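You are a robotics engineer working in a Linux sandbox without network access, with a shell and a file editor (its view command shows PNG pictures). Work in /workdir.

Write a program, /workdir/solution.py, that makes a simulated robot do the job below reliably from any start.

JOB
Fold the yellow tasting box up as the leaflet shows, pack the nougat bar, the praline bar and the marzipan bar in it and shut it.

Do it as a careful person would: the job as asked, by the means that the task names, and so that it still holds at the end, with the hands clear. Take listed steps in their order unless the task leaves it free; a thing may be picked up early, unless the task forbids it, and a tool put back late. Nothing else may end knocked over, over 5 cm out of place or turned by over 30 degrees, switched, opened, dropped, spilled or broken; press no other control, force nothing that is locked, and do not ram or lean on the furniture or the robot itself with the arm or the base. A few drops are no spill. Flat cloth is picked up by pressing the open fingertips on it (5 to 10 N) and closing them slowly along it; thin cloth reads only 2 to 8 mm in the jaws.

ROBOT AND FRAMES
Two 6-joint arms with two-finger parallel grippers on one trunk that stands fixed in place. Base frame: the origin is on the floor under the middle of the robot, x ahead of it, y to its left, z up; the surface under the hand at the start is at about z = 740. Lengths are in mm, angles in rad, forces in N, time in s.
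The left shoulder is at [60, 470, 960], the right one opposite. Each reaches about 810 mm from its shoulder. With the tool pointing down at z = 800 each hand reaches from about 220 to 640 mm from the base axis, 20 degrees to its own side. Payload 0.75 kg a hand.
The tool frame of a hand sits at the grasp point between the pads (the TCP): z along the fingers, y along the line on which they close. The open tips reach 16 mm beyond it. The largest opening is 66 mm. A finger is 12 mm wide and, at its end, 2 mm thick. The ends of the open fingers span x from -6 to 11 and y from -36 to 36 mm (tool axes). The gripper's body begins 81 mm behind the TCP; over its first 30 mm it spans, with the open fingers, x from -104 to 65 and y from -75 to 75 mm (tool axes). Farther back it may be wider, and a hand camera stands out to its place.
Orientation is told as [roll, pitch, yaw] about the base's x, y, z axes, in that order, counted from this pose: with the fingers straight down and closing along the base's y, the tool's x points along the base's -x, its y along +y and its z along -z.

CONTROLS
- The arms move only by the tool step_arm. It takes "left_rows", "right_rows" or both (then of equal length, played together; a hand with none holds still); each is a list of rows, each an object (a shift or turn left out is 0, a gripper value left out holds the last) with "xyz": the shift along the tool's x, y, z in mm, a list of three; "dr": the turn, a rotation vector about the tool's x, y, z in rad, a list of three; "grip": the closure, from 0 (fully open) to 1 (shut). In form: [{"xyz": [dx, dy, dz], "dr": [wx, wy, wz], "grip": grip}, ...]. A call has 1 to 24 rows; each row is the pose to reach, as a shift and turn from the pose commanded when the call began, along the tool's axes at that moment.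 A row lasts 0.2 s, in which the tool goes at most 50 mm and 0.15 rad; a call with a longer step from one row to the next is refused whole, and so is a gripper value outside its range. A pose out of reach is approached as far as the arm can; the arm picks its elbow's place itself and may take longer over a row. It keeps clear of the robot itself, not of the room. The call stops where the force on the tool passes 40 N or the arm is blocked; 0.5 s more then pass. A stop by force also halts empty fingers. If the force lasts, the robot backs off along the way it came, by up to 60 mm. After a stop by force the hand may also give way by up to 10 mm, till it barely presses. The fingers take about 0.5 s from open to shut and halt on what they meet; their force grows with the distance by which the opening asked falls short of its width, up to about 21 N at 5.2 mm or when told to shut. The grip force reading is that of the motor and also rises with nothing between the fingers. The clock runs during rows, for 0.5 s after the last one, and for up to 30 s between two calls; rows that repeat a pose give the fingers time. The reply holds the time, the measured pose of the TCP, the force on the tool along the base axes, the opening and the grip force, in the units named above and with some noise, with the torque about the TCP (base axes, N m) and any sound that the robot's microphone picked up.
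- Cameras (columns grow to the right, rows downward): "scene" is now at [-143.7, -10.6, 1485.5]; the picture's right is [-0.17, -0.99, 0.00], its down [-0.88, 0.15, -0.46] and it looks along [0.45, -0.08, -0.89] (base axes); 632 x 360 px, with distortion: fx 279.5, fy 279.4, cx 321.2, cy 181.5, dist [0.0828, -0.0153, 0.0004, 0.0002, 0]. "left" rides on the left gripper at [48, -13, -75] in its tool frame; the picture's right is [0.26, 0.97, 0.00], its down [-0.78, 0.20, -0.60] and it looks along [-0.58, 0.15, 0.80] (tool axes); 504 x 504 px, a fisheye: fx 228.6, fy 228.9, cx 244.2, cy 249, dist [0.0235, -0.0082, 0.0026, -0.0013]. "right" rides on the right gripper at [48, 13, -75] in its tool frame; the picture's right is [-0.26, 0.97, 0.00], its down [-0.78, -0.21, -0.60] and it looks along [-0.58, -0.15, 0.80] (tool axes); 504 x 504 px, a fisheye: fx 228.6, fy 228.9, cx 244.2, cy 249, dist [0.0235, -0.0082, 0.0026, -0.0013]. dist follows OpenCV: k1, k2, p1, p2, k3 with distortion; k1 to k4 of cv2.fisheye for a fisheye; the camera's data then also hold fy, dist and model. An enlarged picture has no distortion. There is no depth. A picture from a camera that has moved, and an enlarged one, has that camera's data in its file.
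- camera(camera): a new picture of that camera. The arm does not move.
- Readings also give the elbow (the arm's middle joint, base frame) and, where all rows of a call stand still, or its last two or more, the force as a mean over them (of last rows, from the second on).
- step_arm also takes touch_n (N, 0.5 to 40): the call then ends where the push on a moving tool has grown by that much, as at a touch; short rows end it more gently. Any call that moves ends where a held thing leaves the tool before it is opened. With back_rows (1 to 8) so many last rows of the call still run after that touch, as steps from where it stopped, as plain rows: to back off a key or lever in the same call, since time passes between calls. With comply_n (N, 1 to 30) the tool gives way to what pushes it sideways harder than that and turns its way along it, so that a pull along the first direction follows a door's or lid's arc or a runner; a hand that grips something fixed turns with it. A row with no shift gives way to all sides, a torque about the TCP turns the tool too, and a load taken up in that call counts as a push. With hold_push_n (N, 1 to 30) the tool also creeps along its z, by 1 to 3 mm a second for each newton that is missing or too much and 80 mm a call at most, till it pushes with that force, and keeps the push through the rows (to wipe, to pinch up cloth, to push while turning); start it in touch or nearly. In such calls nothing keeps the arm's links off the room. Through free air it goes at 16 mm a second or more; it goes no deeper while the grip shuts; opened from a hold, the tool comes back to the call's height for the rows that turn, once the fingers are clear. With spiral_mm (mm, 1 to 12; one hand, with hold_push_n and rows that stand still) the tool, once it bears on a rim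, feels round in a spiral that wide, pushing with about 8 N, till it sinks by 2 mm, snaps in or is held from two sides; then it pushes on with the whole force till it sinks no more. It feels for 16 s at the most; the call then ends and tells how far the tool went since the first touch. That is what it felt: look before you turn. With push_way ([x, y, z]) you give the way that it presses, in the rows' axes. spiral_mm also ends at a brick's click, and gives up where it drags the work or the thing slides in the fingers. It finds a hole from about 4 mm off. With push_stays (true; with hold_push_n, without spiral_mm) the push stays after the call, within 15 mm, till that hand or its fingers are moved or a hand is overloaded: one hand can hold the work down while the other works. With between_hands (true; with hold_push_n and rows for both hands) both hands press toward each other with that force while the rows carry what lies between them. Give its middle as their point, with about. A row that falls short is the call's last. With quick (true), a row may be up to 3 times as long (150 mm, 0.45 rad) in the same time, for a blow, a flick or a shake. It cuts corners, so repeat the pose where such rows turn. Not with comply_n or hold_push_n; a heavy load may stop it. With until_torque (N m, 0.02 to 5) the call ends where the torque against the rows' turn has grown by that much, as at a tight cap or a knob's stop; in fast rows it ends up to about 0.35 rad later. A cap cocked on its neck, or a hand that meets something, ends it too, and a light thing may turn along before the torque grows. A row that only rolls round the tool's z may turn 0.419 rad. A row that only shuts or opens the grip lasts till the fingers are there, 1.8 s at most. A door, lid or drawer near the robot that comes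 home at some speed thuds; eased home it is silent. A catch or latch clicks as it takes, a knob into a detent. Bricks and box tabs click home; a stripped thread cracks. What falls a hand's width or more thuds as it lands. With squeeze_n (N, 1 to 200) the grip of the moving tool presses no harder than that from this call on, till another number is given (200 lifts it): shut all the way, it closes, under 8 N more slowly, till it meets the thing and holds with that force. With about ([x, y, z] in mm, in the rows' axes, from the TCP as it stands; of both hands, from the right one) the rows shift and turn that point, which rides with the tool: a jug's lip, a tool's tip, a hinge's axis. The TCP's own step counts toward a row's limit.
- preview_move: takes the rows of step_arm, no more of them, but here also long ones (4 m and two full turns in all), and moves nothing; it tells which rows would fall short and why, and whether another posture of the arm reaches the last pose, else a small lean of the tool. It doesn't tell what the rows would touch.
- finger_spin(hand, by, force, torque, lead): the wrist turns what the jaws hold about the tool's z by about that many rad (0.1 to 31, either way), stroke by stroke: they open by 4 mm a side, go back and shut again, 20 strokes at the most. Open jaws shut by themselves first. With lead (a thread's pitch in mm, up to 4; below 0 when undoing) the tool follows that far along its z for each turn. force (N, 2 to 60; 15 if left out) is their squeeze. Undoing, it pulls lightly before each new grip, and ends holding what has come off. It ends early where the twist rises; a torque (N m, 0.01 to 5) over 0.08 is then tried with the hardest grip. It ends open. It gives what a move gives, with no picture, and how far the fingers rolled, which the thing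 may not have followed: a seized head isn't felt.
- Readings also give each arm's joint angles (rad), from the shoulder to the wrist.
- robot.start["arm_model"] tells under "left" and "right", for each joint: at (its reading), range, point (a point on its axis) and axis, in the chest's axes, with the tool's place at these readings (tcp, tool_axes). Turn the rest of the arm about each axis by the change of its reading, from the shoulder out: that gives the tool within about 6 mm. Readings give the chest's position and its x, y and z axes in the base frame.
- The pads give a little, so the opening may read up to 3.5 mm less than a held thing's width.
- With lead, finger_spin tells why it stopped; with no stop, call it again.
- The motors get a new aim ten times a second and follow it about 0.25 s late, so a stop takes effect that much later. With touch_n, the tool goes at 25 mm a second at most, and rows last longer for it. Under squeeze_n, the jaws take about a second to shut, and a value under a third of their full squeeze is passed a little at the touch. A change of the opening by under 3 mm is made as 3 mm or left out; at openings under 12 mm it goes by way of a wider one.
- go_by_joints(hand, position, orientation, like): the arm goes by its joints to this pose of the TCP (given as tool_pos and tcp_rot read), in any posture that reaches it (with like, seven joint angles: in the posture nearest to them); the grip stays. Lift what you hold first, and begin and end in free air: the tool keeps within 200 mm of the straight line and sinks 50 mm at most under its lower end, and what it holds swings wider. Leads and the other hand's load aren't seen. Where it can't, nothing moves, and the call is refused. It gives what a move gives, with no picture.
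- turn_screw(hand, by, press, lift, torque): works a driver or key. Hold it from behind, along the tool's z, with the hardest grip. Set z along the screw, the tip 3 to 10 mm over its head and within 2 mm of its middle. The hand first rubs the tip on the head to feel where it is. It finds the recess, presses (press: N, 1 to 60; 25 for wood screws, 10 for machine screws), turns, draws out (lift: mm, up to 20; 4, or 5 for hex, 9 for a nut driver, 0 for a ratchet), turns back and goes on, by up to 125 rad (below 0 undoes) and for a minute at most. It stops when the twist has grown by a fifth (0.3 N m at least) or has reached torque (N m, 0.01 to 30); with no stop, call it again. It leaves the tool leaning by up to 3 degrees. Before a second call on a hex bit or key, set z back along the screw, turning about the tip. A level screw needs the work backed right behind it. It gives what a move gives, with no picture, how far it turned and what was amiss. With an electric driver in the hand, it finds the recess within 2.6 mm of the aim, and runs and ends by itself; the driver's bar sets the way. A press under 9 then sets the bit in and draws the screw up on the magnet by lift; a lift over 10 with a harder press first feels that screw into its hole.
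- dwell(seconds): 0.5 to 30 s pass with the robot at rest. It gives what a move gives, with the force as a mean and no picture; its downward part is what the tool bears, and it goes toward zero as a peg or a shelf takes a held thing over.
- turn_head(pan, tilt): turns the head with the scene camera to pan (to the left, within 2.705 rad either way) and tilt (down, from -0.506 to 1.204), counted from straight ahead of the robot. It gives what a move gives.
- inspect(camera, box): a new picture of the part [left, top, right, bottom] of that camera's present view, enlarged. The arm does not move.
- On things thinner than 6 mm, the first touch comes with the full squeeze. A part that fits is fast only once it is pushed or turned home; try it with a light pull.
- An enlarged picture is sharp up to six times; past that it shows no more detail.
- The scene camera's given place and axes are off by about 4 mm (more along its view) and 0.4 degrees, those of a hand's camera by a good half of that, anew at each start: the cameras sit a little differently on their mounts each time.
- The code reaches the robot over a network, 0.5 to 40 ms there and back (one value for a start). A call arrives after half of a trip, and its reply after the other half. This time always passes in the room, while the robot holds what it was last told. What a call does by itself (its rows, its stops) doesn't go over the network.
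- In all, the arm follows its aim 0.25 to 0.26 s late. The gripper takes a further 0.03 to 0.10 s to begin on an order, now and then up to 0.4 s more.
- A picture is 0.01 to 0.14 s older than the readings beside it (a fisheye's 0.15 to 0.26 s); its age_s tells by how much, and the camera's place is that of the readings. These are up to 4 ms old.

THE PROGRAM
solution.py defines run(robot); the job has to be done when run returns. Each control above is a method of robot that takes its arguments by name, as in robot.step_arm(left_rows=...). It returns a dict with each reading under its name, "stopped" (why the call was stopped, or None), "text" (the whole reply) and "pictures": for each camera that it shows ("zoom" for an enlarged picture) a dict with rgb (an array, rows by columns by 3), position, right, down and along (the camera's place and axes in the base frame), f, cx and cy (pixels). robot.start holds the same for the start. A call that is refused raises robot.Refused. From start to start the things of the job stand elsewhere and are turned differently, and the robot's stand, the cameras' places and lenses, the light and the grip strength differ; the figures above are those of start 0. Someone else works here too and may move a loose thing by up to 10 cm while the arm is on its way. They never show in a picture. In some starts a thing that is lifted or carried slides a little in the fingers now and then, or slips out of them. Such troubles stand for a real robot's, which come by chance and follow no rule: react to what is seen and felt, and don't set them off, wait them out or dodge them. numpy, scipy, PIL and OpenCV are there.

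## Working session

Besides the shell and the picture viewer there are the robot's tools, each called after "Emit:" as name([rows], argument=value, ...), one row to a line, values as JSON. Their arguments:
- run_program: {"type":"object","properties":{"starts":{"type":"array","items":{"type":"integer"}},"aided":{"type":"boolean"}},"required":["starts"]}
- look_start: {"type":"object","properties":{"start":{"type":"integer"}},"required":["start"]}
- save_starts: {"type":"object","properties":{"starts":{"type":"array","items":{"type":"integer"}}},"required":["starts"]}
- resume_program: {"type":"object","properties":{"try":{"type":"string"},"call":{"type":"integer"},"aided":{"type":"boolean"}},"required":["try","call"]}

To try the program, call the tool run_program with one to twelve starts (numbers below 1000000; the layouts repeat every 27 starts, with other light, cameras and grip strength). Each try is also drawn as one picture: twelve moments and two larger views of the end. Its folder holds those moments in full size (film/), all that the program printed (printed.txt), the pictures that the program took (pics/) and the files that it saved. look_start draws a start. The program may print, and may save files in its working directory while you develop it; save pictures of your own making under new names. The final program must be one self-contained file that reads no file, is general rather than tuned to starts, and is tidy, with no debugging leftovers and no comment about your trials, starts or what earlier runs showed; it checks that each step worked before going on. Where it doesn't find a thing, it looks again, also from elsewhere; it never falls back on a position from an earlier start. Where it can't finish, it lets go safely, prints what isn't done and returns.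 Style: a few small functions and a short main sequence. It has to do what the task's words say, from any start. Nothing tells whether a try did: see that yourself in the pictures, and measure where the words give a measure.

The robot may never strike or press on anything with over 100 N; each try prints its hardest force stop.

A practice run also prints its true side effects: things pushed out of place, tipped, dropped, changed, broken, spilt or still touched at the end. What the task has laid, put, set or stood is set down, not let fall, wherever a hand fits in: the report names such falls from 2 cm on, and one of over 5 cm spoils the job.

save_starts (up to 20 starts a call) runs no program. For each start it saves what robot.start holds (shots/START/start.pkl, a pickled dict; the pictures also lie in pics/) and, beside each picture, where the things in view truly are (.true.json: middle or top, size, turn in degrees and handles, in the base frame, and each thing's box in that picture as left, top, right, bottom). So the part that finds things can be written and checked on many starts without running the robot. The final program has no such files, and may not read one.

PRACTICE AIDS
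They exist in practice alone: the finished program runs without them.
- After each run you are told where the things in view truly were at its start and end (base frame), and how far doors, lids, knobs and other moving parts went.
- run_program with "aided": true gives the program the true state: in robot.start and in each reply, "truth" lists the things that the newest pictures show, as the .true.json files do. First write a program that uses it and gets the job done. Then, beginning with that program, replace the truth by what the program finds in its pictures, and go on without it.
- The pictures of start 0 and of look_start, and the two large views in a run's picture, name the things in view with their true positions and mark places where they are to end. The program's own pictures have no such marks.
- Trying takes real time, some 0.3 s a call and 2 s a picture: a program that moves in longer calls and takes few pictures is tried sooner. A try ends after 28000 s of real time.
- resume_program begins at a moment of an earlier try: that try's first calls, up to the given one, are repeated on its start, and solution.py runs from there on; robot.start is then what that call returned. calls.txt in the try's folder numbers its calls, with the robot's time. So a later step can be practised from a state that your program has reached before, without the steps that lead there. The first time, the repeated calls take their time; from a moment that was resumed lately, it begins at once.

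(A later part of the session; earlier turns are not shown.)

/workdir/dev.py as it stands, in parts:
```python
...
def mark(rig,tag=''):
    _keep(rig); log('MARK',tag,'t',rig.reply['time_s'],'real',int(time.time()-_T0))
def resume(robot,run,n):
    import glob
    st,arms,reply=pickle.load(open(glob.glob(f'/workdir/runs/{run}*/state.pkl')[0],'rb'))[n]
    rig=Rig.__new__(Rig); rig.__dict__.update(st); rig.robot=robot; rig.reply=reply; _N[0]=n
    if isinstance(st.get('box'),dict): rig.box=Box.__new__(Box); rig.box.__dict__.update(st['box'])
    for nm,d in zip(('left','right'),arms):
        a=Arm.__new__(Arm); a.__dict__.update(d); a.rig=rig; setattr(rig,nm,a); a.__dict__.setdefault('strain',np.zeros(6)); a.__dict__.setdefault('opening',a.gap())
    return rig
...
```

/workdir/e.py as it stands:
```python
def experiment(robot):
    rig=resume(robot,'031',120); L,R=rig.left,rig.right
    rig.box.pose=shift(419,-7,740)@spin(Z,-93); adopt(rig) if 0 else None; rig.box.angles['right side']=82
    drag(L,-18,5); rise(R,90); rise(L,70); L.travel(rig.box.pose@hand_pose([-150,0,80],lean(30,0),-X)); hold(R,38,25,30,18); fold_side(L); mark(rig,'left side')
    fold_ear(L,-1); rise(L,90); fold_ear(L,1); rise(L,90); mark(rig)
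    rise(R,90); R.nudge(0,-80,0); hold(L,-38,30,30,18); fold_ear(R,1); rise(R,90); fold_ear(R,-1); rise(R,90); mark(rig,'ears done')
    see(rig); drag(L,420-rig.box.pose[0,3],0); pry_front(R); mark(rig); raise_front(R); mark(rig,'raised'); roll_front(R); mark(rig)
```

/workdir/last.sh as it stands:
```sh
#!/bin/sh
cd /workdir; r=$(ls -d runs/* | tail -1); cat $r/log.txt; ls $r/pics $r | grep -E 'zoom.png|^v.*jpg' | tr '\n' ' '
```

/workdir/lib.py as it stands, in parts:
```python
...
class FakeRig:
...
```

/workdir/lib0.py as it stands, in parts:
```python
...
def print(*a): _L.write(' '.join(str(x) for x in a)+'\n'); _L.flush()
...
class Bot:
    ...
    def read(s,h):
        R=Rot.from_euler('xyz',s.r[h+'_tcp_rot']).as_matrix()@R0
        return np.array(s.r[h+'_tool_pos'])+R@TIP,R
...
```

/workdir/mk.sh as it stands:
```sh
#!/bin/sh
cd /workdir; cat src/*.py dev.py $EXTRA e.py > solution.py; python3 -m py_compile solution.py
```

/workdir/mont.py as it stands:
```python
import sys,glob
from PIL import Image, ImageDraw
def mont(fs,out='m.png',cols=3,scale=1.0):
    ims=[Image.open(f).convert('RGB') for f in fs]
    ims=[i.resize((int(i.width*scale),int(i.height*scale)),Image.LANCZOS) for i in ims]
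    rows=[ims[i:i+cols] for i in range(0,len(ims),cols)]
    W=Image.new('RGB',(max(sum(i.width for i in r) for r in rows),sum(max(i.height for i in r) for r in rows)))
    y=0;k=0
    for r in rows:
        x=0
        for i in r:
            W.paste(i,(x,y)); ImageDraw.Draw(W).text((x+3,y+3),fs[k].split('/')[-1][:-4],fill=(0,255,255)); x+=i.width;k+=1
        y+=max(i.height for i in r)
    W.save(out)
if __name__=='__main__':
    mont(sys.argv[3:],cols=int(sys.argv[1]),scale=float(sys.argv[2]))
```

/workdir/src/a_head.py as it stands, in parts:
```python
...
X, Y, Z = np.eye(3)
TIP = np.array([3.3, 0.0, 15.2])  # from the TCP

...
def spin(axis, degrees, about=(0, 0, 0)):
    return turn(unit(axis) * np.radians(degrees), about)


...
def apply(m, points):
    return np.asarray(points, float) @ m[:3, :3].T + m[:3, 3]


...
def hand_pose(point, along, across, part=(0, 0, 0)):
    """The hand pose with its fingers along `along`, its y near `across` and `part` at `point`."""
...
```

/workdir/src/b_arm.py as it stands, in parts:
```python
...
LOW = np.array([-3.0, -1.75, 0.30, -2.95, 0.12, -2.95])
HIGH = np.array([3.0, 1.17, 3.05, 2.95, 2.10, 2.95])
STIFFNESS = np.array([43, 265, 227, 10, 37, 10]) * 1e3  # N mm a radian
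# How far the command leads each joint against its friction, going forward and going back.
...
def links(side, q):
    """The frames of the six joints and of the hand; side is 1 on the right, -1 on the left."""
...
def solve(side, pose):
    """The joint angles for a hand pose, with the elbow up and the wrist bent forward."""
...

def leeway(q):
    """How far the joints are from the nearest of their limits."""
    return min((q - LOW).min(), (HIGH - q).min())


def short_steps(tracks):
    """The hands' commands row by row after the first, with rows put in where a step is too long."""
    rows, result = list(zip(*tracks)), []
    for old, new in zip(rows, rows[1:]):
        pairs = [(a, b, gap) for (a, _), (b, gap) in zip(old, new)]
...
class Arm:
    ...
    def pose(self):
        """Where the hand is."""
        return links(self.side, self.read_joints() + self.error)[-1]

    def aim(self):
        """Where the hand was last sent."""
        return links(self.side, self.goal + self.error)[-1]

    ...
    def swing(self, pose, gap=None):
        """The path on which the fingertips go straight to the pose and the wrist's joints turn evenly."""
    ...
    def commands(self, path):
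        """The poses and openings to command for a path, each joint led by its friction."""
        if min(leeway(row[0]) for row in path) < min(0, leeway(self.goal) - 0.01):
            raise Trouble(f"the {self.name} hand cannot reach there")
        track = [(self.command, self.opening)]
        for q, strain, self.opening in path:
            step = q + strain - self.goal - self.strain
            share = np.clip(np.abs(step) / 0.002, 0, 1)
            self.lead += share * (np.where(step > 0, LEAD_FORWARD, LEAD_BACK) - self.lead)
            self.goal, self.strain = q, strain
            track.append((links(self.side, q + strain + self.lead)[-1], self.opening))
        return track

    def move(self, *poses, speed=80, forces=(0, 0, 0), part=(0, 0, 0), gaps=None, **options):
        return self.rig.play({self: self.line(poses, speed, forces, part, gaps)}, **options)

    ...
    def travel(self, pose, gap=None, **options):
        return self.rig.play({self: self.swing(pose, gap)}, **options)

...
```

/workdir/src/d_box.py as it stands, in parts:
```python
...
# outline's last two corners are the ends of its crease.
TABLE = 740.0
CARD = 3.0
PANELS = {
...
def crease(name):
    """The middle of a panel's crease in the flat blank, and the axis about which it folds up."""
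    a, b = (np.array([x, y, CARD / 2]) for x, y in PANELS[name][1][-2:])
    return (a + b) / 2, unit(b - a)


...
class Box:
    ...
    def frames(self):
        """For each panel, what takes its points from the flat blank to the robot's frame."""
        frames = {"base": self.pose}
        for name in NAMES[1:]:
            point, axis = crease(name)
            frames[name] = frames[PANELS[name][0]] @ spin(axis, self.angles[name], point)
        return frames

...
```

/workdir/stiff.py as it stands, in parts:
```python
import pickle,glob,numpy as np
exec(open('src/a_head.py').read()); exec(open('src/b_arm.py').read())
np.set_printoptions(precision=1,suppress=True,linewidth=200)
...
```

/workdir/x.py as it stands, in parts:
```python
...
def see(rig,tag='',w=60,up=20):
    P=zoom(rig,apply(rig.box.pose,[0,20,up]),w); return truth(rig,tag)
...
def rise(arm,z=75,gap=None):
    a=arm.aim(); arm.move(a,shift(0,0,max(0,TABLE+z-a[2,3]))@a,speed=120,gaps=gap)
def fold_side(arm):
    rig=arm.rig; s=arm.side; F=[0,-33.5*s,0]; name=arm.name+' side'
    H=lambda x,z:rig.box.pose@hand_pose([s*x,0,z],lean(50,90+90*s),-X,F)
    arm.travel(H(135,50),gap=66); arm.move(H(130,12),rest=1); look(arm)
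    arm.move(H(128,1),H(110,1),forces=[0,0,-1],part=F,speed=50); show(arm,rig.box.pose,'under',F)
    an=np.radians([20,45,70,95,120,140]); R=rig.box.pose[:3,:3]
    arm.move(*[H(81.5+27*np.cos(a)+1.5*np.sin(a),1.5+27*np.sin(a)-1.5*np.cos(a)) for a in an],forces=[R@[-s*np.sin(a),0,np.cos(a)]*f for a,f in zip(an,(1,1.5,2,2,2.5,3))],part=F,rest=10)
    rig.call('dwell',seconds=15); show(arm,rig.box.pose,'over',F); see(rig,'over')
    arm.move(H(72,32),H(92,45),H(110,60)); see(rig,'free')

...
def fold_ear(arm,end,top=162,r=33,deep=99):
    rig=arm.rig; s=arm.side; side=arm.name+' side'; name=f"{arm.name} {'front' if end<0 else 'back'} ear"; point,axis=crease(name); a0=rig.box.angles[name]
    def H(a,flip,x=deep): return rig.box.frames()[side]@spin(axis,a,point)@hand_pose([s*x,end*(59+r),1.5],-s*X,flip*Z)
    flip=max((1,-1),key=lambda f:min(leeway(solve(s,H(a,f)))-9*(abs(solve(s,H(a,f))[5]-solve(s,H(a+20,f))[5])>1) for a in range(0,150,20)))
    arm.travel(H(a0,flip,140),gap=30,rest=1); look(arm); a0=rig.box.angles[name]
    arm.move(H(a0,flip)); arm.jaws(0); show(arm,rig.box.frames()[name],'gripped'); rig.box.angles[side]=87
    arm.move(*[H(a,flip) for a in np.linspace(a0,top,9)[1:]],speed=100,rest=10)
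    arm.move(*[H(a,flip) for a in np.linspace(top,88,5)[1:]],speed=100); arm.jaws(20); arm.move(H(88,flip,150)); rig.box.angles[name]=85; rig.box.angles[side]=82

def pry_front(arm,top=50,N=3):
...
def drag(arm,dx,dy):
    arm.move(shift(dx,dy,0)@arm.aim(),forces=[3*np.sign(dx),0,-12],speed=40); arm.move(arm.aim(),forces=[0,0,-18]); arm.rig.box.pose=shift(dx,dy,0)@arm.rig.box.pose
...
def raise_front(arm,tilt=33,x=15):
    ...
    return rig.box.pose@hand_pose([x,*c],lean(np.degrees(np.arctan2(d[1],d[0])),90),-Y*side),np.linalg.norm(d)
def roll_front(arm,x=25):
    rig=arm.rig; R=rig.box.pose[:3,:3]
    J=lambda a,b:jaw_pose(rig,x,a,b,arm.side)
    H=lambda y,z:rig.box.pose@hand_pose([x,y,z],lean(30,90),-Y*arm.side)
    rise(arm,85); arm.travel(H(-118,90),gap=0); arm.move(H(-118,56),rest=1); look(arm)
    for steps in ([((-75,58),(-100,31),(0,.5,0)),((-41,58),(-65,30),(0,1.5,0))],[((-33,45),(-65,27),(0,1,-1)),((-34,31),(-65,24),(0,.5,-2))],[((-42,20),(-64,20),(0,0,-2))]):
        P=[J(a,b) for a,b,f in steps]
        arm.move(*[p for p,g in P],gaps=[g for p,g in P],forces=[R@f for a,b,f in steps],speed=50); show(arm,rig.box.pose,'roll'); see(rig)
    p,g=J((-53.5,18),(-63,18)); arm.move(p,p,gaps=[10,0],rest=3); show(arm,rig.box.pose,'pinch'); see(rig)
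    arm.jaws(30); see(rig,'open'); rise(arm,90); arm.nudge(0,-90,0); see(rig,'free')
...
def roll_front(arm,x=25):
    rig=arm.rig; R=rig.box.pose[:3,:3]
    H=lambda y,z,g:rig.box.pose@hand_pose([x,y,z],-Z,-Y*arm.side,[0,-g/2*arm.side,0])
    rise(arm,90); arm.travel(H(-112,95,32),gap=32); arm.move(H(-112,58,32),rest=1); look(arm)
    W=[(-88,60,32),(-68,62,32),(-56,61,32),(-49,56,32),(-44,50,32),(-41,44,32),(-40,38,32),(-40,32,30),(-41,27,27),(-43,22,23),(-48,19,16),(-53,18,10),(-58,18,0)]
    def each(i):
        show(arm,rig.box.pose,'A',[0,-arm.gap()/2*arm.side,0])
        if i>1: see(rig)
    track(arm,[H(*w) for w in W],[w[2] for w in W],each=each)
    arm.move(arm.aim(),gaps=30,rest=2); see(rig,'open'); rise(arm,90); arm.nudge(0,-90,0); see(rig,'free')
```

Emit:
resume_program(try="031_start9", call=120, aided=true)

```text
start 9: the program ran to its end; ended at 336 s after 20 calls; force stops 1, the hardest at 48 N; side effects: tasting is still touched; picture: runs/032_start9/film.png
truly, at the start (base frame, mm): yellow tasting box middle [389.0, -120.0, 741.0], turned -88.0 degrees; nougat bar middle [434.0, -333.0, 750.0], turned 38.0 degrees; yellow tasting box inside top [391.0, -120.0, 743.0], turned -88.0 degrees; praline bar middle [618.0, -309.0, 750.0], turned 114.0 degrees; marzipan bar middle [544.0, 343.0, 750.0], turned -80.0 degrees; yellow tasting box left front ear middle [305.0, -23.0, 741.0], turned to 0.0 degrees (shut 90.0, open 0.0); yellow tasting box right side middle [393.0, -220.0, 741.0], turned to 0.0 degrees (shut 90.0, open 0.0); yellow tasting box left side middle [386.0, -20.0, 741.0], turned to 0.0 degrees (shut 90.0, open 0.0); yellow tasting box right back ear middle [472.0, -217.0, 741.0], turned to 0.0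 degrees (shut 90.0, open 0.0); yellow tasting box right front ear middle [312.0, -222.0, 741.0], turned to 0.0 degrees (shut 90.0, open 0.0); yellow tasting box wall top middle [287.0, -123.0, 741.0], turned to -0.0 degrees (shut 90.0, open 0.0); yellow tasting box front wall middle [309.0, -123.0, 741.0], turned to -0.0 degrees (shut 90.0, open 0.0); yellow tasting box inner wall middle [266.0, -124.0, 741.0], turned to -0.0 degrees (shut 90.0, open 0.0); yellow tasting box right lid wing middle [550.0, -205.0, 741.0], turned to 0.0 degrees (shut 90.0, open 0.0); yellow tasting box left back ear middle [465.0, -17.0, 741.0], turned to 0.0 degrees (shut 90.0, open 0.0); yellow tasting box back wall middle [470.0, -117.0, 741.0], turned to -0.0 degrees (shut 90.0, open 0.0)
truly, at the end (base frame, mm): yellow tasting box middle [391.0, -14.0, 741.0], turned -92.0 degrees; nougat bar middle [434.0, -333.0, 750.0], turned 38.0 degrees; yellow tasting box inside top [392.0, -14.0, 743.0], turned -92.0 degrees; marzipan bar middle [544.0, 343.0, 750.0], turned -80.0 degrees; yellow tasting box right side middle [388.0, -98.0, 760.0], turned to 82.3 degrees (shut 90.0, open 0.0); yellow tasting box right back ear middle [467.0, -103.0, 759.0], turned to -4.7 degrees (shut 90.0, open 0.0); yellow tasting box back wall middle [471.0, -17.0, 742.0], turned to 0.1 degrees (shut 90.0, open 0.0); yellow tasting box left front ear middle [313.0, 72.0, 760.0], turned to -0.3 degrees (shut 90.0, open 0.0); yellow tasting box left side middle [394.0, 69.0, 760.0], turned to 82.7 degrees (shut 90.0, open 0.0); yellow tasting box right front ear middle [307.0, -97.0, 759.0], turned to -4.7 degrees (shut 90.0, open 0.0); yellow tasting box front wall middle [310.0, -12.0, 742.0], turned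 to 0.2 degrees (shut 90.0, open 0.0); yellow tasting box lid middle [546.0, -20.0, 742.0], turned to -0.2 degrees (shut 90.0, open 0.0); yellow tasting box wall top middle [289.0, -11.0, 742.0], turned to -0.0 degrees (shut 90.0, open 0.0); yellow tasting box right lid wing middle [545.0, -110.0, 742.0], turned to 0.0 degrees (shut 90.0, open 0.0); yellow tasting box left back ear middle [473.0, 67.0, 760.0], turned to -0.3 degrees (shut 90.0, open 0.0); yellow tasting box inner wall middle [267.0, -10.0, 742.0], turned to -0.0 degrees (shut 90.0, open 0.0)
truly, parts that move: yellow tasting box left front ear turns from 90 (shut) to 0 (open) degrees: 0 at the start, -9.8 to 0.1 on the way, -0.3 at the end; yellow tasting box right side turns from 90 (shut) to 0 (open) degrees: 0 at the start, 0 to 139.9 on the way, 82.3 at the end; yellow tasting box left side turns from 90 (shut) to 0 (open) degrees: 0 at the start, 0 to 138.8 on the way, 82.7 at the end; yellow tasting box right back ear turns from 90 (shut) to 0 (open) degrees: 0 at the start, -13.9 to 0 on the way, -4.7 at the end; yellow tasting box right front ear turns from 90 (shut) to 0 (open) degrees: 0 at the start, -13.9 to 0 on the way, -4.7 at the end; yellow tasting box wall top turns from 90 (shut) to 0 (open) degrees: -0 at the start, -0 to -0 on the way, -0 at the end; yellow tasting box front wall turns from 90 (shut) to 0 (open) degrees: -0 at the start, -0 to 0.5 on the way, 0.2 at the end; yellow tasting box inner wall turns from 90 (shut) to 0 (open) degrees: -0 at the start, -0 to -0 on the way, -0 at the end
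```

```bash
cd /workdir; ./last.sh | grep -v ' look ' | cut -c1-200
```

```text
#128   TRUE  391,-10,-92 RS=82 RBE=-5 LS=12 RFE=-5
#130 hold right at [40.8 25.6  4.4] aim [38. 25.  2.] gap 0.0
#133   TRUE  391,-13,-92 RS=82 LS=12 RBE=-5 RFE=-5
#134 under left at [-110.8    2.2    3.4] aim [-110.   -0.    1.] gap 65.8
#136 over left at [-60.7  -2.4  22.4] aim [-61.8  -0.   20. ] gap 65.9
#137   TRUE over 391,-14,-92 LS=139 RS=82 RBE=-5 LBE=-10 LFE=-10 RFE=-5
#139   TRUE free 391,-14,-92 RS=82 RBE=-5 LS=83 RFE=-5
#139 MARK left side t 333.3 real 355
#140 EXC [('experiment', 664), ('fold_ear', 599), ('travel', 223), ('play', 257)] Trouble('a move fell short: stopped in row 9 (left hand): the force on the tool passed its limit at 48 N (the readings
v128.jpg v133.jpg 149_zoom.png 168_zoom.png 170_zoom.png 
```

```bash
cd /workdir; ls runs/032_start9/film | tail -4; python3 mont.py 2 1 $(ls runs/032_start9/film/* | tail -2); cat > t.py <<'E'
from lib import *
rig=FakeRig('032',139); L=rig.left
print(L.goal.round(2), L.aim()[:3,3], rig.box.pose[:3,3])
exec(open('x.py').read())
arm=L; s=-1; end=-1; r=33; side='left side'; name='left front ear'; point,axis=crease(name)
def H(a,flip,x=99): return rig.box.frames()[side]@spin(axis,a,point)@hand_pose([s*x,end*(59+r),1.5],-s*X,flip*Z)
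print(rig.box.angles)
np.set_printoptions(precision=2)
for f in (1,-1): print(f,[solve(s,H(a,f)) for a in (0,80,150)])
flip=max((1,-1),key=lambda f:min(leeway(solve(s,H(a,f)))-9*(abs(solve(s,H(a,f))[5]-solve(s,H(a+20,f))[5])>1) for a in range(0,150,20)))
for q,_,_ in L.swing(H(0,flip,140)): print(q, links(-1,q)[-1][:3,3])
E
python3 t.py
```

```text
08_290s.png
09_306s.png
10_332s.png
11_336s.png
[ 0.6  0.6  1.8  1.3  0.8 -0.5] [396.8  77.3 825.7] [393.  -11.1 740. ]
{'base': 0.0, 'front wall': np.float64(-0.4175186798398372), 'wall top': np.float64(0.39448020143486556), 'inner wall': np.float64(0.6618216632179754), 'back wall': np.float64(-0.6570821356251736), 'lid': np.float64(0.6302238518214716), 'lid flap': np.float64(-0.49383387934390877), 'right side': np.float64(81.7537343752145), 'right front ear': np.float64(-5.561172521108962), 'right back ear': np.float64(-4.741903093499144), 'right lid wing': np.float64(-0.5168626601586505), 'left side': np.float64(11.234856259705465), 'left front ear': np.float64(1.161984466359946), 'left back ear': np.float64(0.1660422764108811), 'left lid wing': np.float64(0.3666078464190869)}
1 [array([0.59, 0.95, 2.12, 2.1 , 1.34, 1.64]), array([ 0.56,  0.84,  2.07,  2.04,  1.27, -3.11]), array([ 0.5 ,  0.93,  1.92,  1.95,  1.25, -1.81])]
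-1 [array([ 0.58,  0.95,  2.1 ,  2.09,  1.33, -1.49]), array([0.55, 0.86, 2.06, 2.03, 1.27, 0.02]), array([0.5 , 0.93, 1.93, 1.97, 1.26, 1.31])]
[ 0.57  0.6   1.85  1.41  0.84 -0.6 ] [377.99  78.56 815.27]
[ 0.54  0.63  1.89  1.49  0.92 -0.73] [366.93  85.52 806.63]
[ 0.52  0.67  1.93  1.57  0.99 -0.85] [355.91  92.48 797.98]
[ 0.5   0.72  1.97  1.65  1.07 -0.98] [344.94  99.43 789.31]
[ 0.48  0.77  2.02  1.73  1.15 -1.11] [334.02 106.39 780.6 ]
[ 0.47  0.82  2.07  1.81  1.22 -1.23] [323.13 113.34 771.85]
[ 0.47  0.87  2.12  1.89  1.3  -1.36] [312.26 120.3  763.05]
[ 0.47  0.93  2.16  1.97  1.38 -1.49] [301.4  127.25 754.19]
```

View /workdir/m.png

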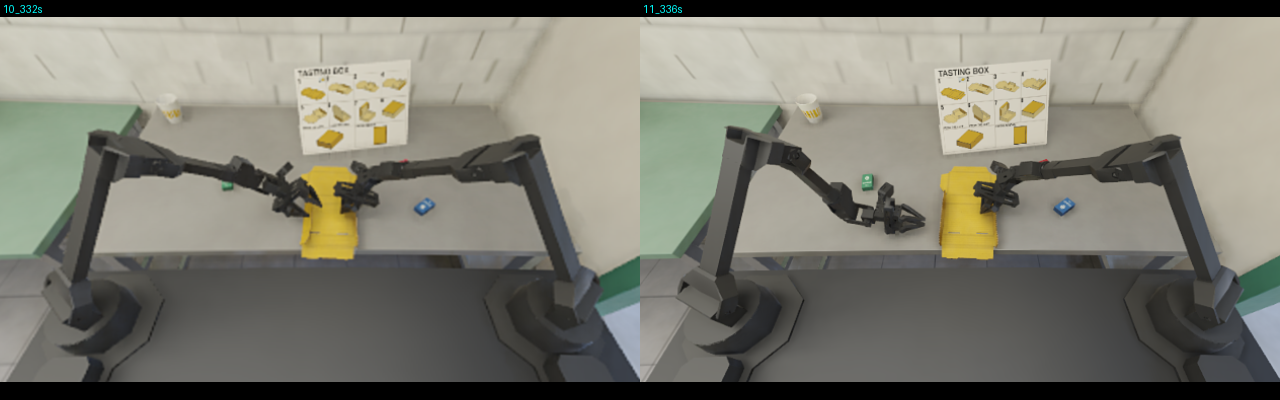

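```bash
cd /workdir; python3 - <<'E'
s=open('x.py').read()
s=s.replace("arm.move(H(72,32),H(92,45),H(110,60)); see(rig,'free')","arm.move(H(72,32),H(92,45),H(110,60)); see(rig,'free'); rig.box.angles[name]=82")
open('x.py','w').write(s)
s=open('src/b_arm.py').read()
s=s.replace('''def leeway(q):
    """How far the joints are from the nearest of their limits."""
    return min((q - LOW).min(), (HIGH - q).min())
''','''def leeway(q):
    """How far the joints are from the nearest of their limits."""
    return min((q - LOW).min(), (HIGH - q).min())


def headroom(pose):
    """How far the gripper's body is above the table."""
    return apply(pose, BODY)[:, 2].min() - TABLE
''')
s=s.replace("STIFFNESS =","BODY = np.array([(20, 75, -90), (20, -75, -90), (-20, 75, -90), (-20, -75, -90), (62, 0, -90), (-107, 25, -97),\n                 (-107, -25, -97)])  # the outermost corners of a gripper's body\nSTIFFNESS =",1)
s=s.replace('''        if min(leeway(row[0]) for row in path) < min(0, leeway(self.goal) - 0.01):
''','''        if (min(leeway(row[0]) for row in path) < min(0, leeway(self.goal) - 0.01)
                or min(headroom(links(self.side, row[0] + self.error)[-1]) for row in path) < 5):
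''')
open('src/b_arm.py','w').write(s)
s=open('src/d_box.py').read(); s=s.replace("TABLE = 740.0\n",""); open('src/d_box.py','w').write(s)
s=open('src/a_head.py').read(); s=s.replace("TIP = np","TABLE = 740.0\nTIP = np"); open('src/a_head.py','w').write(s)
s=open('e.py').read()
a=s.index("    rig=resume"); b=s.index("    fold_ear(L,-1)")
s=s[:a]+"    rig=resume(robot,'032',139); L,R=rig.left,rig.right; rig.box.angles['left side']=82\n"+s[b:]
open('e.py','w').write(s)
E
EXTRA="x.py" ./mk.sh
```

```text
(no output)
```

Emit:
resume_program(try="032_start9", call=139, aided=true)

```text
start 9: the program ran to its end; ended at 420 s after 42 calls; force stops 0; side effects: tasting is still touched; tasting right front ear is still touched; picture: runs/033_start9/film.png
truly, at the start (base frame, mm): yellow tasting box middle [389.0, -120.0, 741.0], turned -88.0 degrees; nougat bar middle [434.0, -333.0, 750.0], turned 38.0 degrees; yellow tasting box inside top [391.0, -120.0, 743.0], turned -88.0 degrees; praline bar middle [618.0, -309.0, 750.0], turned 114.0 degrees; marzipan bar middle [544.0, 343.0, 750.0], turned -80.0 degrees; yellow tasting box left front ear middle [305.0, -23.0, 741.0], turned to 0.0 degrees (shut 90.0, open 0.0); yellow tasting box right side middle [393.0, -220.0, 741.0], turned to 0.0 degrees (shut 90.0, open 0.0); yellow tasting box left side middle [386.0, -20.0, 741.0], turned to 0.0 degrees (shut 90.0, open 0.0); yellow tasting box right back ear middle [472.0, -217.0, 741.0], turned to 0.0 degrees (shut 90.0, open 0.0); yellow tasting box right front ear middle [312.0, -222.0, 741.0], turned to 0.0 degrees (shut 90.0, open 0.0); yellow tasting box wall top middle [287.0, -123.0, 741.0], turned to -0.0 degrees (shut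 90.0, open 0.0); yellow tasting box front wall middle [309.0, -123.0, 741.0], turned to -0.0 degrees (shut 90.0, open 0.0); yellow tasting box inner wall middle [266.0, -124.0, 741.0], turned to -0.0 degrees (shut 90.0, open 0.0); yellow tasting box right lid wing middle [550.0, -205.0, 741.0], turned to 0.0 degrees (shut 90.0, open 0.0); yellow tasting box left back ear middle [465.0, -17.0, 741.0], turned to 0.0 degrees (shut 90.0, open 0.0); yellow tasting box back wall middle [470.0, -117.0, 741.0], turned to -0.0 degrees (shut 90.0, open 0.0)
truly, at the end (base frame, mm): yellow tasting box middle [389.0, -7.0, 742.0], turned -95.0 degrees; nougat bar middle [434.0, -333.0, 750.0], turned 38.0 degrees; yellow tasting box inside top [391.0, -7.0, 744.0], turned -95.0 degrees; praline bar middle [618.0, -309.0, 750.0], turned 114.0 degrees; marzipan bar middle [544.0, 343.0, 750.0], turned -80.0 degrees; yellow tasting box right front ear middle [335.0, -64.0, 763.0], turned to 116.2 degrees (shut 90.0, open 0.0); yellow tasting box left back ear middle [454.0, 51.0, 763.0], turned to 86.6 degrees (shut 90.0, open 0.0); yellow tasting box left side middle [396.0, 77.0, 760.0], turned to 82.5 degrees (shut 90.0, open 0.0); yellow tasting box right side middle [382.0, -89.0, 762.0], turned to 86.0 degrees (shut 90.0, open 0.0); yellow tasting box back wall middle [469.0, -14.0, 742.0], turned to 0.0 degrees (shut 90.0, open 0.0); yellow tasting box front wall middle [309.0, 0.0, 742.0], turned to 0.2 degrees (shut 90.0, open 0.0); yellow tasting box wall top middle [287.0, 2.0, 742.0], turned to -0.0 degrees (shut 90.0, open 0.0); yellow tasting box left front ear middle [335.0, 60.0, 763.0], turned to 86.9 degrees (shut 90.0, open 0.0); yellow tasting box inner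 wall middle [266.0, 4.0, 742.0], turned to -0.0 degrees (shut 90.0, open 0.0); yellow tasting box right back ear middle [442.0, -73.0, 763.0], turned to 88.0 degrees (shut 90.0, open 0.0); yellow tasting box lid middle [544.0, -20.0, 742.0], turned to -0.1 degrees (shut 90.0, open 0.0)
truly, parts that move: yellow tasting box left front ear turns from 90 (shut) to 0 (open) degrees: 0 at the start, -9.8 to 154.8 on the way, 86.9 at the end; yellow tasting box right side turns from 90 (shut) to 0 (open) degrees: 0 at the start, 0 to 86.5 on the way, 86 at the end; yellow tasting box left side turns from 90 (shut) to 0 (open) degrees: 0 at the start, 0 to 138.8 on the way, 82.5 at the end; yellow tasting box right back ear turns from 90 (shut) to 0 (open) degrees: 0 at the start, -5.4 to 156.5 on the way, 88 at the end; yellow tasting box right front ear turns from 90 (shut) to 0 (open) degrees: 0 at the start, -4.7 to 116.2 on the way, 116.2 at the end; yellow tasting box wall top turns from 90 (shut) to 0 (open) degrees: -0 at the start, -0 to -0 on the way, -0 at the end; yellow tasting box front wall turns from 90 (shut) to 0 (open) degrees: -0 at the start, -0 to 0.4 on the way, 0.2 at the end; yellow tasting box inner wall turns from 90 (shut) to 0 (open) degrees: -0 at the start, -0 to -0 on the way, -0 at the end
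```

```bash
cd /workdir; ./last.sh | grep -v ' look ' | cut -c1-200
```

```text
#142   TRUE  391,-14,-92 RS=82 RBE=-5 LS=83 RFE=-5
#144 gripped left at [-100.4  -91.6    2.8] aim [-99.  -92.    1.5] gap 1.9
#152   TRUE  391,-16,-92 RS=82 RBE=-5 LS=83 RFE=-5 LFE=87
#154 gripped left at [-99.2  91.    3. ] aim [-99.   92.    1.5] gap 1.8
#160 MARK  t 379.5 real 143
#164   TRUE  392,-15,-92 LBE=87 LS=83 RS=82 RBE=-5 LFE=87 RFE=-5
#166 hold left at [-39.9  27.9   4.3] aim [-38.  30.   2.] gap 0.0
#168   TRUE  391,-11,-93 LBE=87 LS=82 RBE=-5 LFE=87 RS=82
#170 gripped right at [98.9 94.9  1.2] aim [99.  92.   1.5] gap 1.8
#178   TRUE  391,-10,-92 LBE=87 LS=82 RFE=-5 LFE=87 RBE=88 RS=82
#180 gripped right at [ 98.9 -89.    1.4] aim [ 99.  -92.    1.5] gap 1.8
#181 EXC [('experiment', 671), ('fold_ear', 609), ('move', 226), ('play', 266)] Trouble('a move fell short: stopped in row 22 (right hand): the arm was blocked (hand on the other arm); the commanded p
v142.jpg v152.jpg v164.jpg v168.jpg v178.jpg 172_zoom.png 
```

```bash
cd /workdir
python3 - <<'E'
s=open('x.py').read()
s=s.replace("hand_pose([s*x,end*(59+r),1.5],-s*X,flip*Z)","hand_pose([s*x,end*(59+r-.21*(x-deep)),1.5],[-s,.21*end,0],flip*Z)")
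s=s.replace("rig.box.angles[side]=87","rig.box.angles[side]=84")
open('x.py','w').write(s)
E
cat > e.py <<'E'
def experiment(robot):
    rig=resume(robot,'033',176); L,R=rig.left,rig.right
    fold_ear(R,-1); rise(R,90); mark(rig,'ears done')
    see(rig); drag(L,420-rig.box.pose[0,3],0); pry_front(R); mark(rig); raise_front(R); mark(rig,'raised'); roll_front(R); mark(rig)
E
EXTRA="x.py" ./mk.sh; sed -n 174,179p runs/033_start9/calls.txt
```

```text
174 406.7 s step_arm
175 408.0 s step_arm
176 408.9 s step_arm
177 412.4 s step_arm
178 412.4 s camera
179 413.6 s step_arm
```

Emit:
resume_program(try="033_start9", call=176, aided=true)

```text
start 9: the program ran to its end; ended at 463 s after 52 calls; force stops 1, the hardest at 40 N; side effects: tasting is still touched; tasting inner is still touched; picture: runs/034_start9/film.png
truly, at the start (base frame, mm): yellow tasting box middle [389.0, -120.0, 741.0], turned -88.0 degrees; nougat bar middle [434.0, -333.0, 750.0], turned 38.0 degrees; yellow tasting box inside top [391.0, -120.0, 743.0], turned -88.0 degrees; praline bar middle [618.0, -309.0, 750.0], turned 114.0 degrees; marzipan bar middle [544.0, 343.0, 750.0], turned -80.0 degrees; yellow tasting box left front ear middle [305.0, -23.0, 741.0], turned to 0.0 degrees (shut 90.0, open 0.0); yellow tasting box right side middle [393.0, -220.0, 741.0], turned to 0.0 degrees (shut 90.0, open 0.0); yellow tasting box left side middle [386.0, -20.0, 741.0], turned to 0.0 degrees (shut 90.0, open 0.0); yellow tasting box right back ear middle [472.0, -217.0, 741.0], turned to 0.0 degrees (shut 90.0, open 0.0); yellow tasting box right front ear middle [312.0, -222.0, 741.0], turned to 0.0 degrees (shut 90.0, open 0.0); yellow tasting box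 wall top middle [287.0, -123.0, 741.0], turned to -0.0 degrees (shut 90.0, open 0.0); yellow tasting box front wall middle [309.0, -123.0, 741.0], turned to -0.0 degrees (shut 90.0, open 0.0); yellow tasting box inner wall middle [266.0, -124.0, 741.0], turned to -0.0 degrees (shut 90.0, open 0.0); yellow tasting box right lid wing middle [550.0, -205.0, 741.0], turned to 0.0 degrees (shut 90.0, open 0.0); yellow tasting box left back ear middle [465.0, -17.0, 741.0], turned to 0.0 degrees (shut 90.0, open 0.0); yellow tasting box back wall middle [470.0, -117.0, 741.0], turned to -0.0 degrees (shut 90.0, open 0.0)
truly, at the end (base frame, mm): yellow tasting box middle [429.0, -2.0, 741.0], turned -91.0 degrees; nougat bar middle [434.0, -333.0, 750.0], turned 38.0 degrees; yellow tasting box inside top [431.0, -2.0, 743.0], turned -91.0 degrees; praline bar middle [618.0, -309.0, 750.0], turned 114.0 degrees; marzipan bar middle [544.0, 343.0, 750.0], turned -80.0 degrees; yellow tasting box wall top middle [374.0, -1.0, 780.0], turned to 63.7 degrees (shut 90.0, open 0.0); yellow tasting box inner wall middle [395.0, -2.0, 784.0], turned to 12.1 degrees (shut 90.0, open 0.0); yellow tasting box left back ear middle [489.0, 62.0, 763.0], turned to 86.5 degrees (shut 90.0, open 0.0); yellow tasting box front wall middle [369.0, -1.0, 760.0], turned to 94.8 degrees (shut 90.0, open 0.0); yellow tasting box left side middle [430.0, 83.0, 760.0], turned to 79.2 degrees (shut 90.0, open 0.0); yellow tasting box right front ear middle [382.0, -68.0, 763.0], turned to 122.4 degrees (shut 90.0, open 0.0); yellow tasting box back wall middle [509.0, -3.0, 742.0], turned to 0.0 degrees (shut 90.0, open 0.0); yellow tasting box left front ear middle [383.0, 64.0, 763.0], turned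 to 120.3 degrees (shut 90.0, open 0.0); yellow tasting box right side middle [428.0, -87.0, 760.0], turned to 78.6 degrees (shut 90.0, open 0.0); yellow tasting box right back ear middle [487.0, -67.0, 764.0], turned to 87.8 degrees (shut 90.0, open 0.0); yellow tasting box lid middle [584.0, -3.0, 742.0], turned to -0.0 degrees (shut 90.0, open 0.0)
truly, parts that move: yellow tasting box left front ear turns from 90 (shut) to 0 (open) degrees: 0 at the start, -0.3 to 154.8 on the way, 120.3 at the end; yellow tasting box right side turns from 90 (shut) to 0 (open) degrees: 0 at the start, 0 to 86.5 on the way, 78.6 at the end; yellow tasting box left side turns from 90 (shut) to 0 (open) degrees: 0 at the start, 0 to 86.4 on the way, 79.2 at the end; yellow tasting box right back ear turns from 90 (shut) to 0 (open) degrees: 0 at the start, -5.4 to 156.5 on the way, 87.8 at the end; yellow tasting box right front ear turns from 90 (shut) to 0 (open) degrees: 0 at the start, -4.9 to 150.2 on the way, 122.4 at the end; yellow tasting box wall top turns from 90 (shut) to 0 (open) degrees: -0 at the start, -0 to 63.7 on the way, 63.7 at the end; yellow tasting box front wall turns from 90 (shut) to 0 (open) degrees: -0 at the start, -0 to 95.2 on the way, 94.8 at the end; yellow tasting box inner wall turns from 90 (shut) to 0 (open) degrees: -0 at the start, -0.5 to 15.1 on the way, 12.1 at the end
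```

```bash
cd /workdir; ./last.sh | grep -v ' look ' | cut -c1-200
```

```text
#178   TRUE  391,-10,-92 LBE=87 LS=82 RFE=-5 LFE=87 RS=82 RBE=88
#180 gripped right at [ 97.4 -90.6   0.5] aim [ 99.  -92.    1.5] gap 1.8
#186 MARK ears done t 430.2 real 159
#187   TRUE  391,-10,-92 LBE=87 LS=82 RFE=84 LFE=87 RS=82 RBE=88
#192   TRUE  426,-4,-92 LBE=86 LS=82 RFE=84 LFE=87 RBE=88 RS=82
#194 on edge right at [  12.5 -138.5    1. ] aim [  10.  -139.5   -0. ] gap 66.0
#195 lifted right at [  13.7 -125.5   34. ] aim [  10.  -131.3   33.5] gap 66.0
#196   TRUE  428,-3,-91 LBE=86 IW=15 LS=82 WT=25 FW=6 RFE=84 LFE=87 RBE=88 RS=82
#198   TRUE free 428,-3,-91 LBE=86 LS=82 WT=11 LFE=87 RFE=84 RBE=88 RS=82
#198 MARK  t 440.6 real 177
#201   TRUE  428,-3,-91 LBE=86 WT=11 LS=82 RFE=84 LFE=87 RBE=88 RS=82
#202 under right at [ 12.9 -99.8   1.4] aim [  15. -102.    1.] gap 66.0
#203   TRUE  428,-3,-91 FW=10 WT=28 LBE=86 IW=9 LS=82 RFE=84 LFE=87 RS=82 RBE=88
#204 up right at [ 20.  -77.2  15.7] aim [ 15.  -86.1  16.9] gap 66.0
#205   TRUE  428,-3,-91 LBE=86 WT=13 FW=48 IW=2 LS=82 RFE=84 LFE=87 RS=82 RBE=88
#206 up right at [ 20.4 -59.1  24.7] aim [ 15.  -59.7  28.5] gap 66.0
#207   TRUE  428,-3,-91 IW=2 WT=13 LBE=86 FW=94 LS=80 RFE=121 LFE=120 RS=80 RBE=88
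#209   TRUE free 428,-3,-91 IW=2 WT=13 LBE=86 FW=47 LS=80 RFE=84 LFE=87 RBE=88 RS=80
#209 MARK raised t 450.6 real 196
#213   TRUE  428,-3,-91 LBE=86 IW=6 LS=80 WT=22 FW=35 LFE=87 RFE=84 RBE=88 RS=80
#214 A right at [ 25.  -88.9  63.1] aim [ 25.  -88.3  60. ] gap 31.4
#215 A right at [ 26.7 -67.1  59.1] aim [ 25.  -68.3  62. ] gap 31.4
#216 A right at [ 26.2 -56.3  59.1] aim [ 25.  -56.3  61. ] gap 31.4
#217   TRUE  428,-3,-91 LBE=86 IW=5 WT=30 LS=80 FW=86 RFE=89 LFE=89 RS=80 RBE=88
#218 A right at [ 24.  -50.4  56.7] aim [ 25.  -49.4  56. ] gap 31.2
#219   TRUE  428,-3,-91 LBE=86 IW=5 WT=35 LS=80 FW=92 RFE=96 LFE=96 RS=80 RBE=88
#220 A right at [ 23.4 -44.   51.6] aim [ 25.  -44.5  50. ] gap 31.0
#221   TRUE  428,-3,-91 LBE=86 WT=47 IW=8 FW=94 LS=79 RFE=116 LFE=115 RS=80 RBE=88
#222 A right at [ 23.2 -41.3  47.3] aim [ 25.  -41.4  44. ] gap 31.2
#223   TRUE  428,-3,-91 WT=60 LBE=86 IW=10 FW=94 LS=78 RFE=119 LFE=117 RS=79 RBE=88
#224 A right at [ 23.3 -40.3  45.9] aim [ 25.  -40.6  38. ] gap 30.8
#225   TRUE  428,-3,-91 WT=63 LBE=86 IW=10 FW=95 LS=78 RFE=124 LFE=119 RS=79 RBE=88
#226 A right at [ 23.1 -39.7  45.2] aim [ 25.  -40.1  32. ] gap 29.8
#227   TRUE  428,-3,-91 WT=63 LBE=86 IW=13 FW=95 LS=79 RFE=125 LFE=120 RS=79 RBE=88
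#228 EXC [('experiment', 671), ('roll_front', 666), ('track', 655), ('play', 266)] Trouble('a move fell short: stopped in row 1 (right hand): the force on the tool passed its limit at 40 N (the readin
v178.jpg v192.jpg v201.jpg v213.jpg 226_zoom.png 236_zoom.png 238_zoom.png 243_zoom.png 245_zoom.png 247_zoom.png 249_zoom.png 257_zoom.png 259_zoom.png 262_zoom.png 264_zoom.png 266_zoom.png 268_zoom
```

```bash
cd /workdir; python3 - <<'E'
import re
s=open('x.py').read()
s=re.sub(r"W=\[\(-88.*\]\n","W=[(-105,57,36),(-90,66,36),(-72,70,36),(-56,69,36),(-47,63,36),(-41,55,36),(-37.5,46,36),(-37,37,35),(-38,30,32),(-40,24,28),(-44,19,22),(-49,17,15),(-53,17,10),(-58,17,0)]\n",s)
s=s.replace("arm.travel(H(-112,95,32),gap=32); arm.move(H(-112,58,32),rest=1)","arm.travel(H(-125,95,36),gap=36); arm.move(H(-125,52,36),rest=1)").replace("def roll_front(arm,x=25)","def roll_front(arm,x=35)")
open('x.py','w').write(s)
E
cat > e.py <<'E'
def experiment(robot):
    rig=resume(robot,'034',209); L,R=rig.left,rig.right
    roll_front(R); mark(rig)
E
EXTRA="x.py" ./mk.sh
```

```text
(no output)
```

Emit:
resume_program(try="034_start9", call=209, aided=true)

```text
start 9: the program ran to its end; ended at 474 s after 35 calls; force stops 0; side effects: tasting is still touched; picture: runs/035_start9/film.png
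truly, at the start (base frame, mm): yellow tasting box middle [389.0, -120.0, 741.0], turned -88.0 degrees; nougat bar middle [434.0, -333.0, 750.0], turned 38.0 degrees; yellow tasting box inside top [391.0, -120.0, 743.0], turned -88.0 degrees; praline bar middle [618.0, -309.0, 750.0], turned 114.0 degrees; marzipan bar middle [544.0, 343.0, 750.0], turned -80.0 degrees; yellow tasting box left front ear middle [305.0, -23.0, 741.0], turned to 0.0 degrees (shut 90.0, open 0.0); yellow tasting box right side middle [393.0, -220.0, 741.0], turned to 0.0 degrees (shut 90.0, open 0.0); yellow tasting box left side middle [386.0, -20.0, 741.0], turned to 0.0 degrees (shut 90.0, open 0.0); yellow tasting box right back ear middle [472.0, -217.0, 741.0], turned to 0.0 degrees (shut 90.0, open 0.0); yellow tasting box right front ear middle [312.0, -222.0, 741.0], turned to 0.0 degrees (shut 90.0, open 0.0); yellow tasting box wall top middle [287.0, -123.0, 741.0], turned to -0.0 degrees (shut 90.0, open 0.0); yellow tasting box front wall middle [309.0, -123.0, 741.0], turned to -0.0 degrees (shut 90.0, open 0.0); yellow tasting box inner wall middle [266.0, -124.0, 741.0], turned to -0.0 degrees (shut 90.0, open 0.0); yellow tasting box right lid wing middle [550.0, -205.0, 741.0], turned to 0.0 degrees (shut 90.0, open 0.0); yellow tasting box left back ear middle [465.0, -17.0, 741.0], turned to 0.0 degrees (shut 90.0, open 0.0); yellow tasting box back wall middle [470.0, -117.0, 741.0], turned to -0.0 degrees (shut 90.0, open 0.0)
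truly, at the end (base frame, mm): yellow tasting box middle [428.0, -3.0, 741.0], turned -91.0 degrees; nougat bar middle [434.0, -333.0, 750.0], turned 38.0 degrees; yellow tasting box inside top [429.0, -3.0, 743.0], turned -91.0 degrees; praline bar middle [618.0, -309.0, 750.0], turned 114.0 degrees; marzipan bar middle [544.0, 343.0, 750.0], turned -80.0 degrees; yellow tasting box left back ear middle [488.0, 59.0, 762.0], turned to 86.5 degrees (shut 90.0, open 0.0); yellow tasting box left side middle [429.0, 81.0, 760.0], turned to 83.0 degrees (shut 90.0, open 0.0); yellow tasting box back wall middle [508.0, -4.0, 741.0], turned to 0.1 degrees (shut 90.0, open 0.0); yellow tasting box left front ear middle [369.0, 59.0, 763.0], turned to 87.0 degrees (shut 90.0, open 0.0); yellow tasting box right front ear middle [367.0, -63.0, 763.0], turned to 84.5 degrees (shut 90.0, open 0.0); yellow tasting box right side middle [427.0, -87.0, 760.0], turned to 82.7 degrees (shut 90.0, open 0.0); yellow tasting box right back ear middle [486.0, -66.0, 762.0], turned to 87.8 degrees (shut 90.0, open 0.0); yellow tasting box front wall middle [355.0, -2.0, 756.0], turned to 52.1 degrees (shut 90.0, open 0.0); yellow tasting box inner wall middle [357.0, -2.0, 788.0], turned to 64.7 degrees (shut 90.0, open 0.0); yellow tasting box wall top middle [343.0, -2.0, 774.0], turned to 27.9 degrees (shut 90.0, open 0.0); yellow tasting box lid middle [583.0, -4.0, 742.0], turned to -0.0 degrees (shut 90.0, open 0.0)
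truly, parts that move: yellow tasting box left front ear turns from 90 (shut) to 0 (open) degrees: 0 at the start, 0 to 120.3 on the way, 87 at the end; yellow tasting box right side turns from 90 (shut) to 0 (open) degrees: 0 at the start, 0 to 86.3 on the way, 82.7 at the end; yellow tasting box left side turns from 90 (shut) to 0 (open) degrees: 0 at the start, 0 to 86.2 on the way, 83 at the end; yellow tasting box right back ear turns from 90 (shut) to 0 (open) degrees: 0 at the start, 0 to 88 on the way, 87.8 at the end; yellow tasting box right front ear turns from 90 (shut) to 0 (open) degrees: 0 at the start, -4.9 to 150.2 on the way, 84.5 at the end; yellow tasting box wall top turns from 90 (shut) to 0 (open) degrees: -0 at the start, -0 to 56.8 on the way, 27.9 at the end; yellow tasting box front wall turns from 90 (shut) to 0 (open) degrees: -0 at the start, -0 to 93.9 on the way, 52.1 at the end; yellow tasting box inner wall turns from 90 (shut) to 0 (open) degrees: -0 at the start, -0.5 to 122.1 on the way, 64.7 at the end
```

```bash
cd /workdir; ./last.sh | cut -c1-200
```

```text
#213   TRUE  428,-3,-91 LBE=86 LS=80 IW=2 WT=13 FW=47 LFE=87 RFE=84 RBE=88 RS=80
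#213 look right 90 / 247 429,-4,-92 FW=47 WT=13 RS=79 RFE=85 RBE=88 LS=80 LFE=87 LBE=86 hand moved [ 0.2  1.1 -0. ]
#214 A right at [  37.3 -106.2   58.7] aim [  35.  -105.4   57. ] gap 35.2
#215 A right at [ 35.6 -88.1  64.9] aim [ 35.  -90.3  66. ] gap 35.4
#216 A right at [ 34.8 -73.2  66.8] aim [ 35.  -72.3  70. ] gap 35.5
#217   TRUE  428,-3,-91 LBE=86 IW=5 LS=80 WT=20 RFE=86 FW=75 LFE=87 RBE=88 RS=80
#218 A right at [ 34.6 -57.9  67.4] aim [ 35.  -56.3  69. ] gap 35.4
#219   TRUE  428,-3,-91 LBE=86 IW=5 LS=80 WT=20 RFE=88 FW=86 LFE=88 RS=80 RBE=88
#220 A right at [ 34.3 -48.2  65.8] aim [ 35.  -47.3  63. ] gap 35.3
#221   TRUE  428,-3,-91 LBE=86 IW=7 WT=25 LS=80 RFE=94 FW=91 LFE=94 RS=80 RBE=88
#222 A right at [ 32.5 -39.2  59. ] aim [ 35.  -41.5  55. ] gap 35.0
#223   TRUE  428,-3,-91 LBE=86 IW=12 WT=38 LS=79 RFE=111 FW=94 LFE=110 RS=80 RBE=88
#224 A right at [ 30.9 -34.8  52.6] aim [ 35.  -37.7  46. ] gap 35.6
#225   TRUE  428,-3,-91 LBE=86 IW=12 WT=53 LS=79 RFE=111 FW=94 LFE=110 RS=80 RBE=88
#226 A right at [ 31.4 -33.1  45.2] aim [ 35.  -36.7  37. ] gap 35.6
#227   TRUE  428,-3,-91 LBE=86 WT=54 IW=30 RFE=107 FW=93 LS=80 RS=80 LFE=108 RBE=88
#228 A right at [ 31.4 -34.5  40.3] aim [ 35.  -38.2  30. ] gap 31.6
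#229   TRUE  428,-3,-91 LBE=86 WT=45 IW=56 RFE=103 FW=93 LS=80 RS=80 LFE=104 RBE=88
#230 A right at [ 33.2 -37.5  29.8] aim [ 35.  -39.8  24. ] gap 28.3
#231   TRUE  428,-3,-91 WT=40 LBE=86 IW=92 RFE=94 FW=91 LS=81 RS=81 LFE=94 RBE=88
#232 A right at [ 36.  -40.1  23.2] aim [ 35.  -43.6  19. ] gap 22.9
#233   TRUE  428,-3,-91 RFE=90 LBE=86 WT=41 IW=103 FW=89 LS=82 RS=82 LFE=90 RBE=88
#234 A right at [ 36.1 -44.3  20.7] aim [ 35.  -47.4  17. ] gap 18.2
#235   TRUE  428,-3,-91 RFE=89 LBE=86 WT=44 IW=110 FW=89 LS=84 RS=84 LFE=89 RBE=88
#236 A right at [ 36.  -48.7  19.9] aim [ 35.  -51.3  17. ] gap 13.4
#237   TRUE  428,-3,-91 RFE=89 LBE=86 WT=50 IW=115 FW=89 LS=85 RS=85 LFE=89 RBE=88
#238 A right at [ 35.8 -54.2  19.2] aim [ 35. -54.  17.] gap 7.9
#239   TRUE  428,-3,-91 RFE=90 LBE=86 WT=57 IW=122 FW=91 LS=86 RS=86 LFE=90 RBE=88
#241   TRUE open 428,-3,-91 LBE=86 RFE=89 IW=96 WT=41 FW=84 LS=86 RS=86 LFE=89 RBE=88
#244   TRUE free 428,-3,-91 LBE=86 LS=83 LFE=87 RFE=84 RS=83 RBE=88 FW=52 IW=65 WT=28
#244 MARK  t 474.0 real 115
v213.jpg 250_zoom.png 259_zoom.png 261_zoom.png 263_zoom.png 265_zoom.png 267_zoom.png 269_zoom.png 271_zoom.png 273_zoom.png 275_zoom.png 277_zoom.png 279_zoom.png 281_zoom.png 283_zoom.png 286_zoom.
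```

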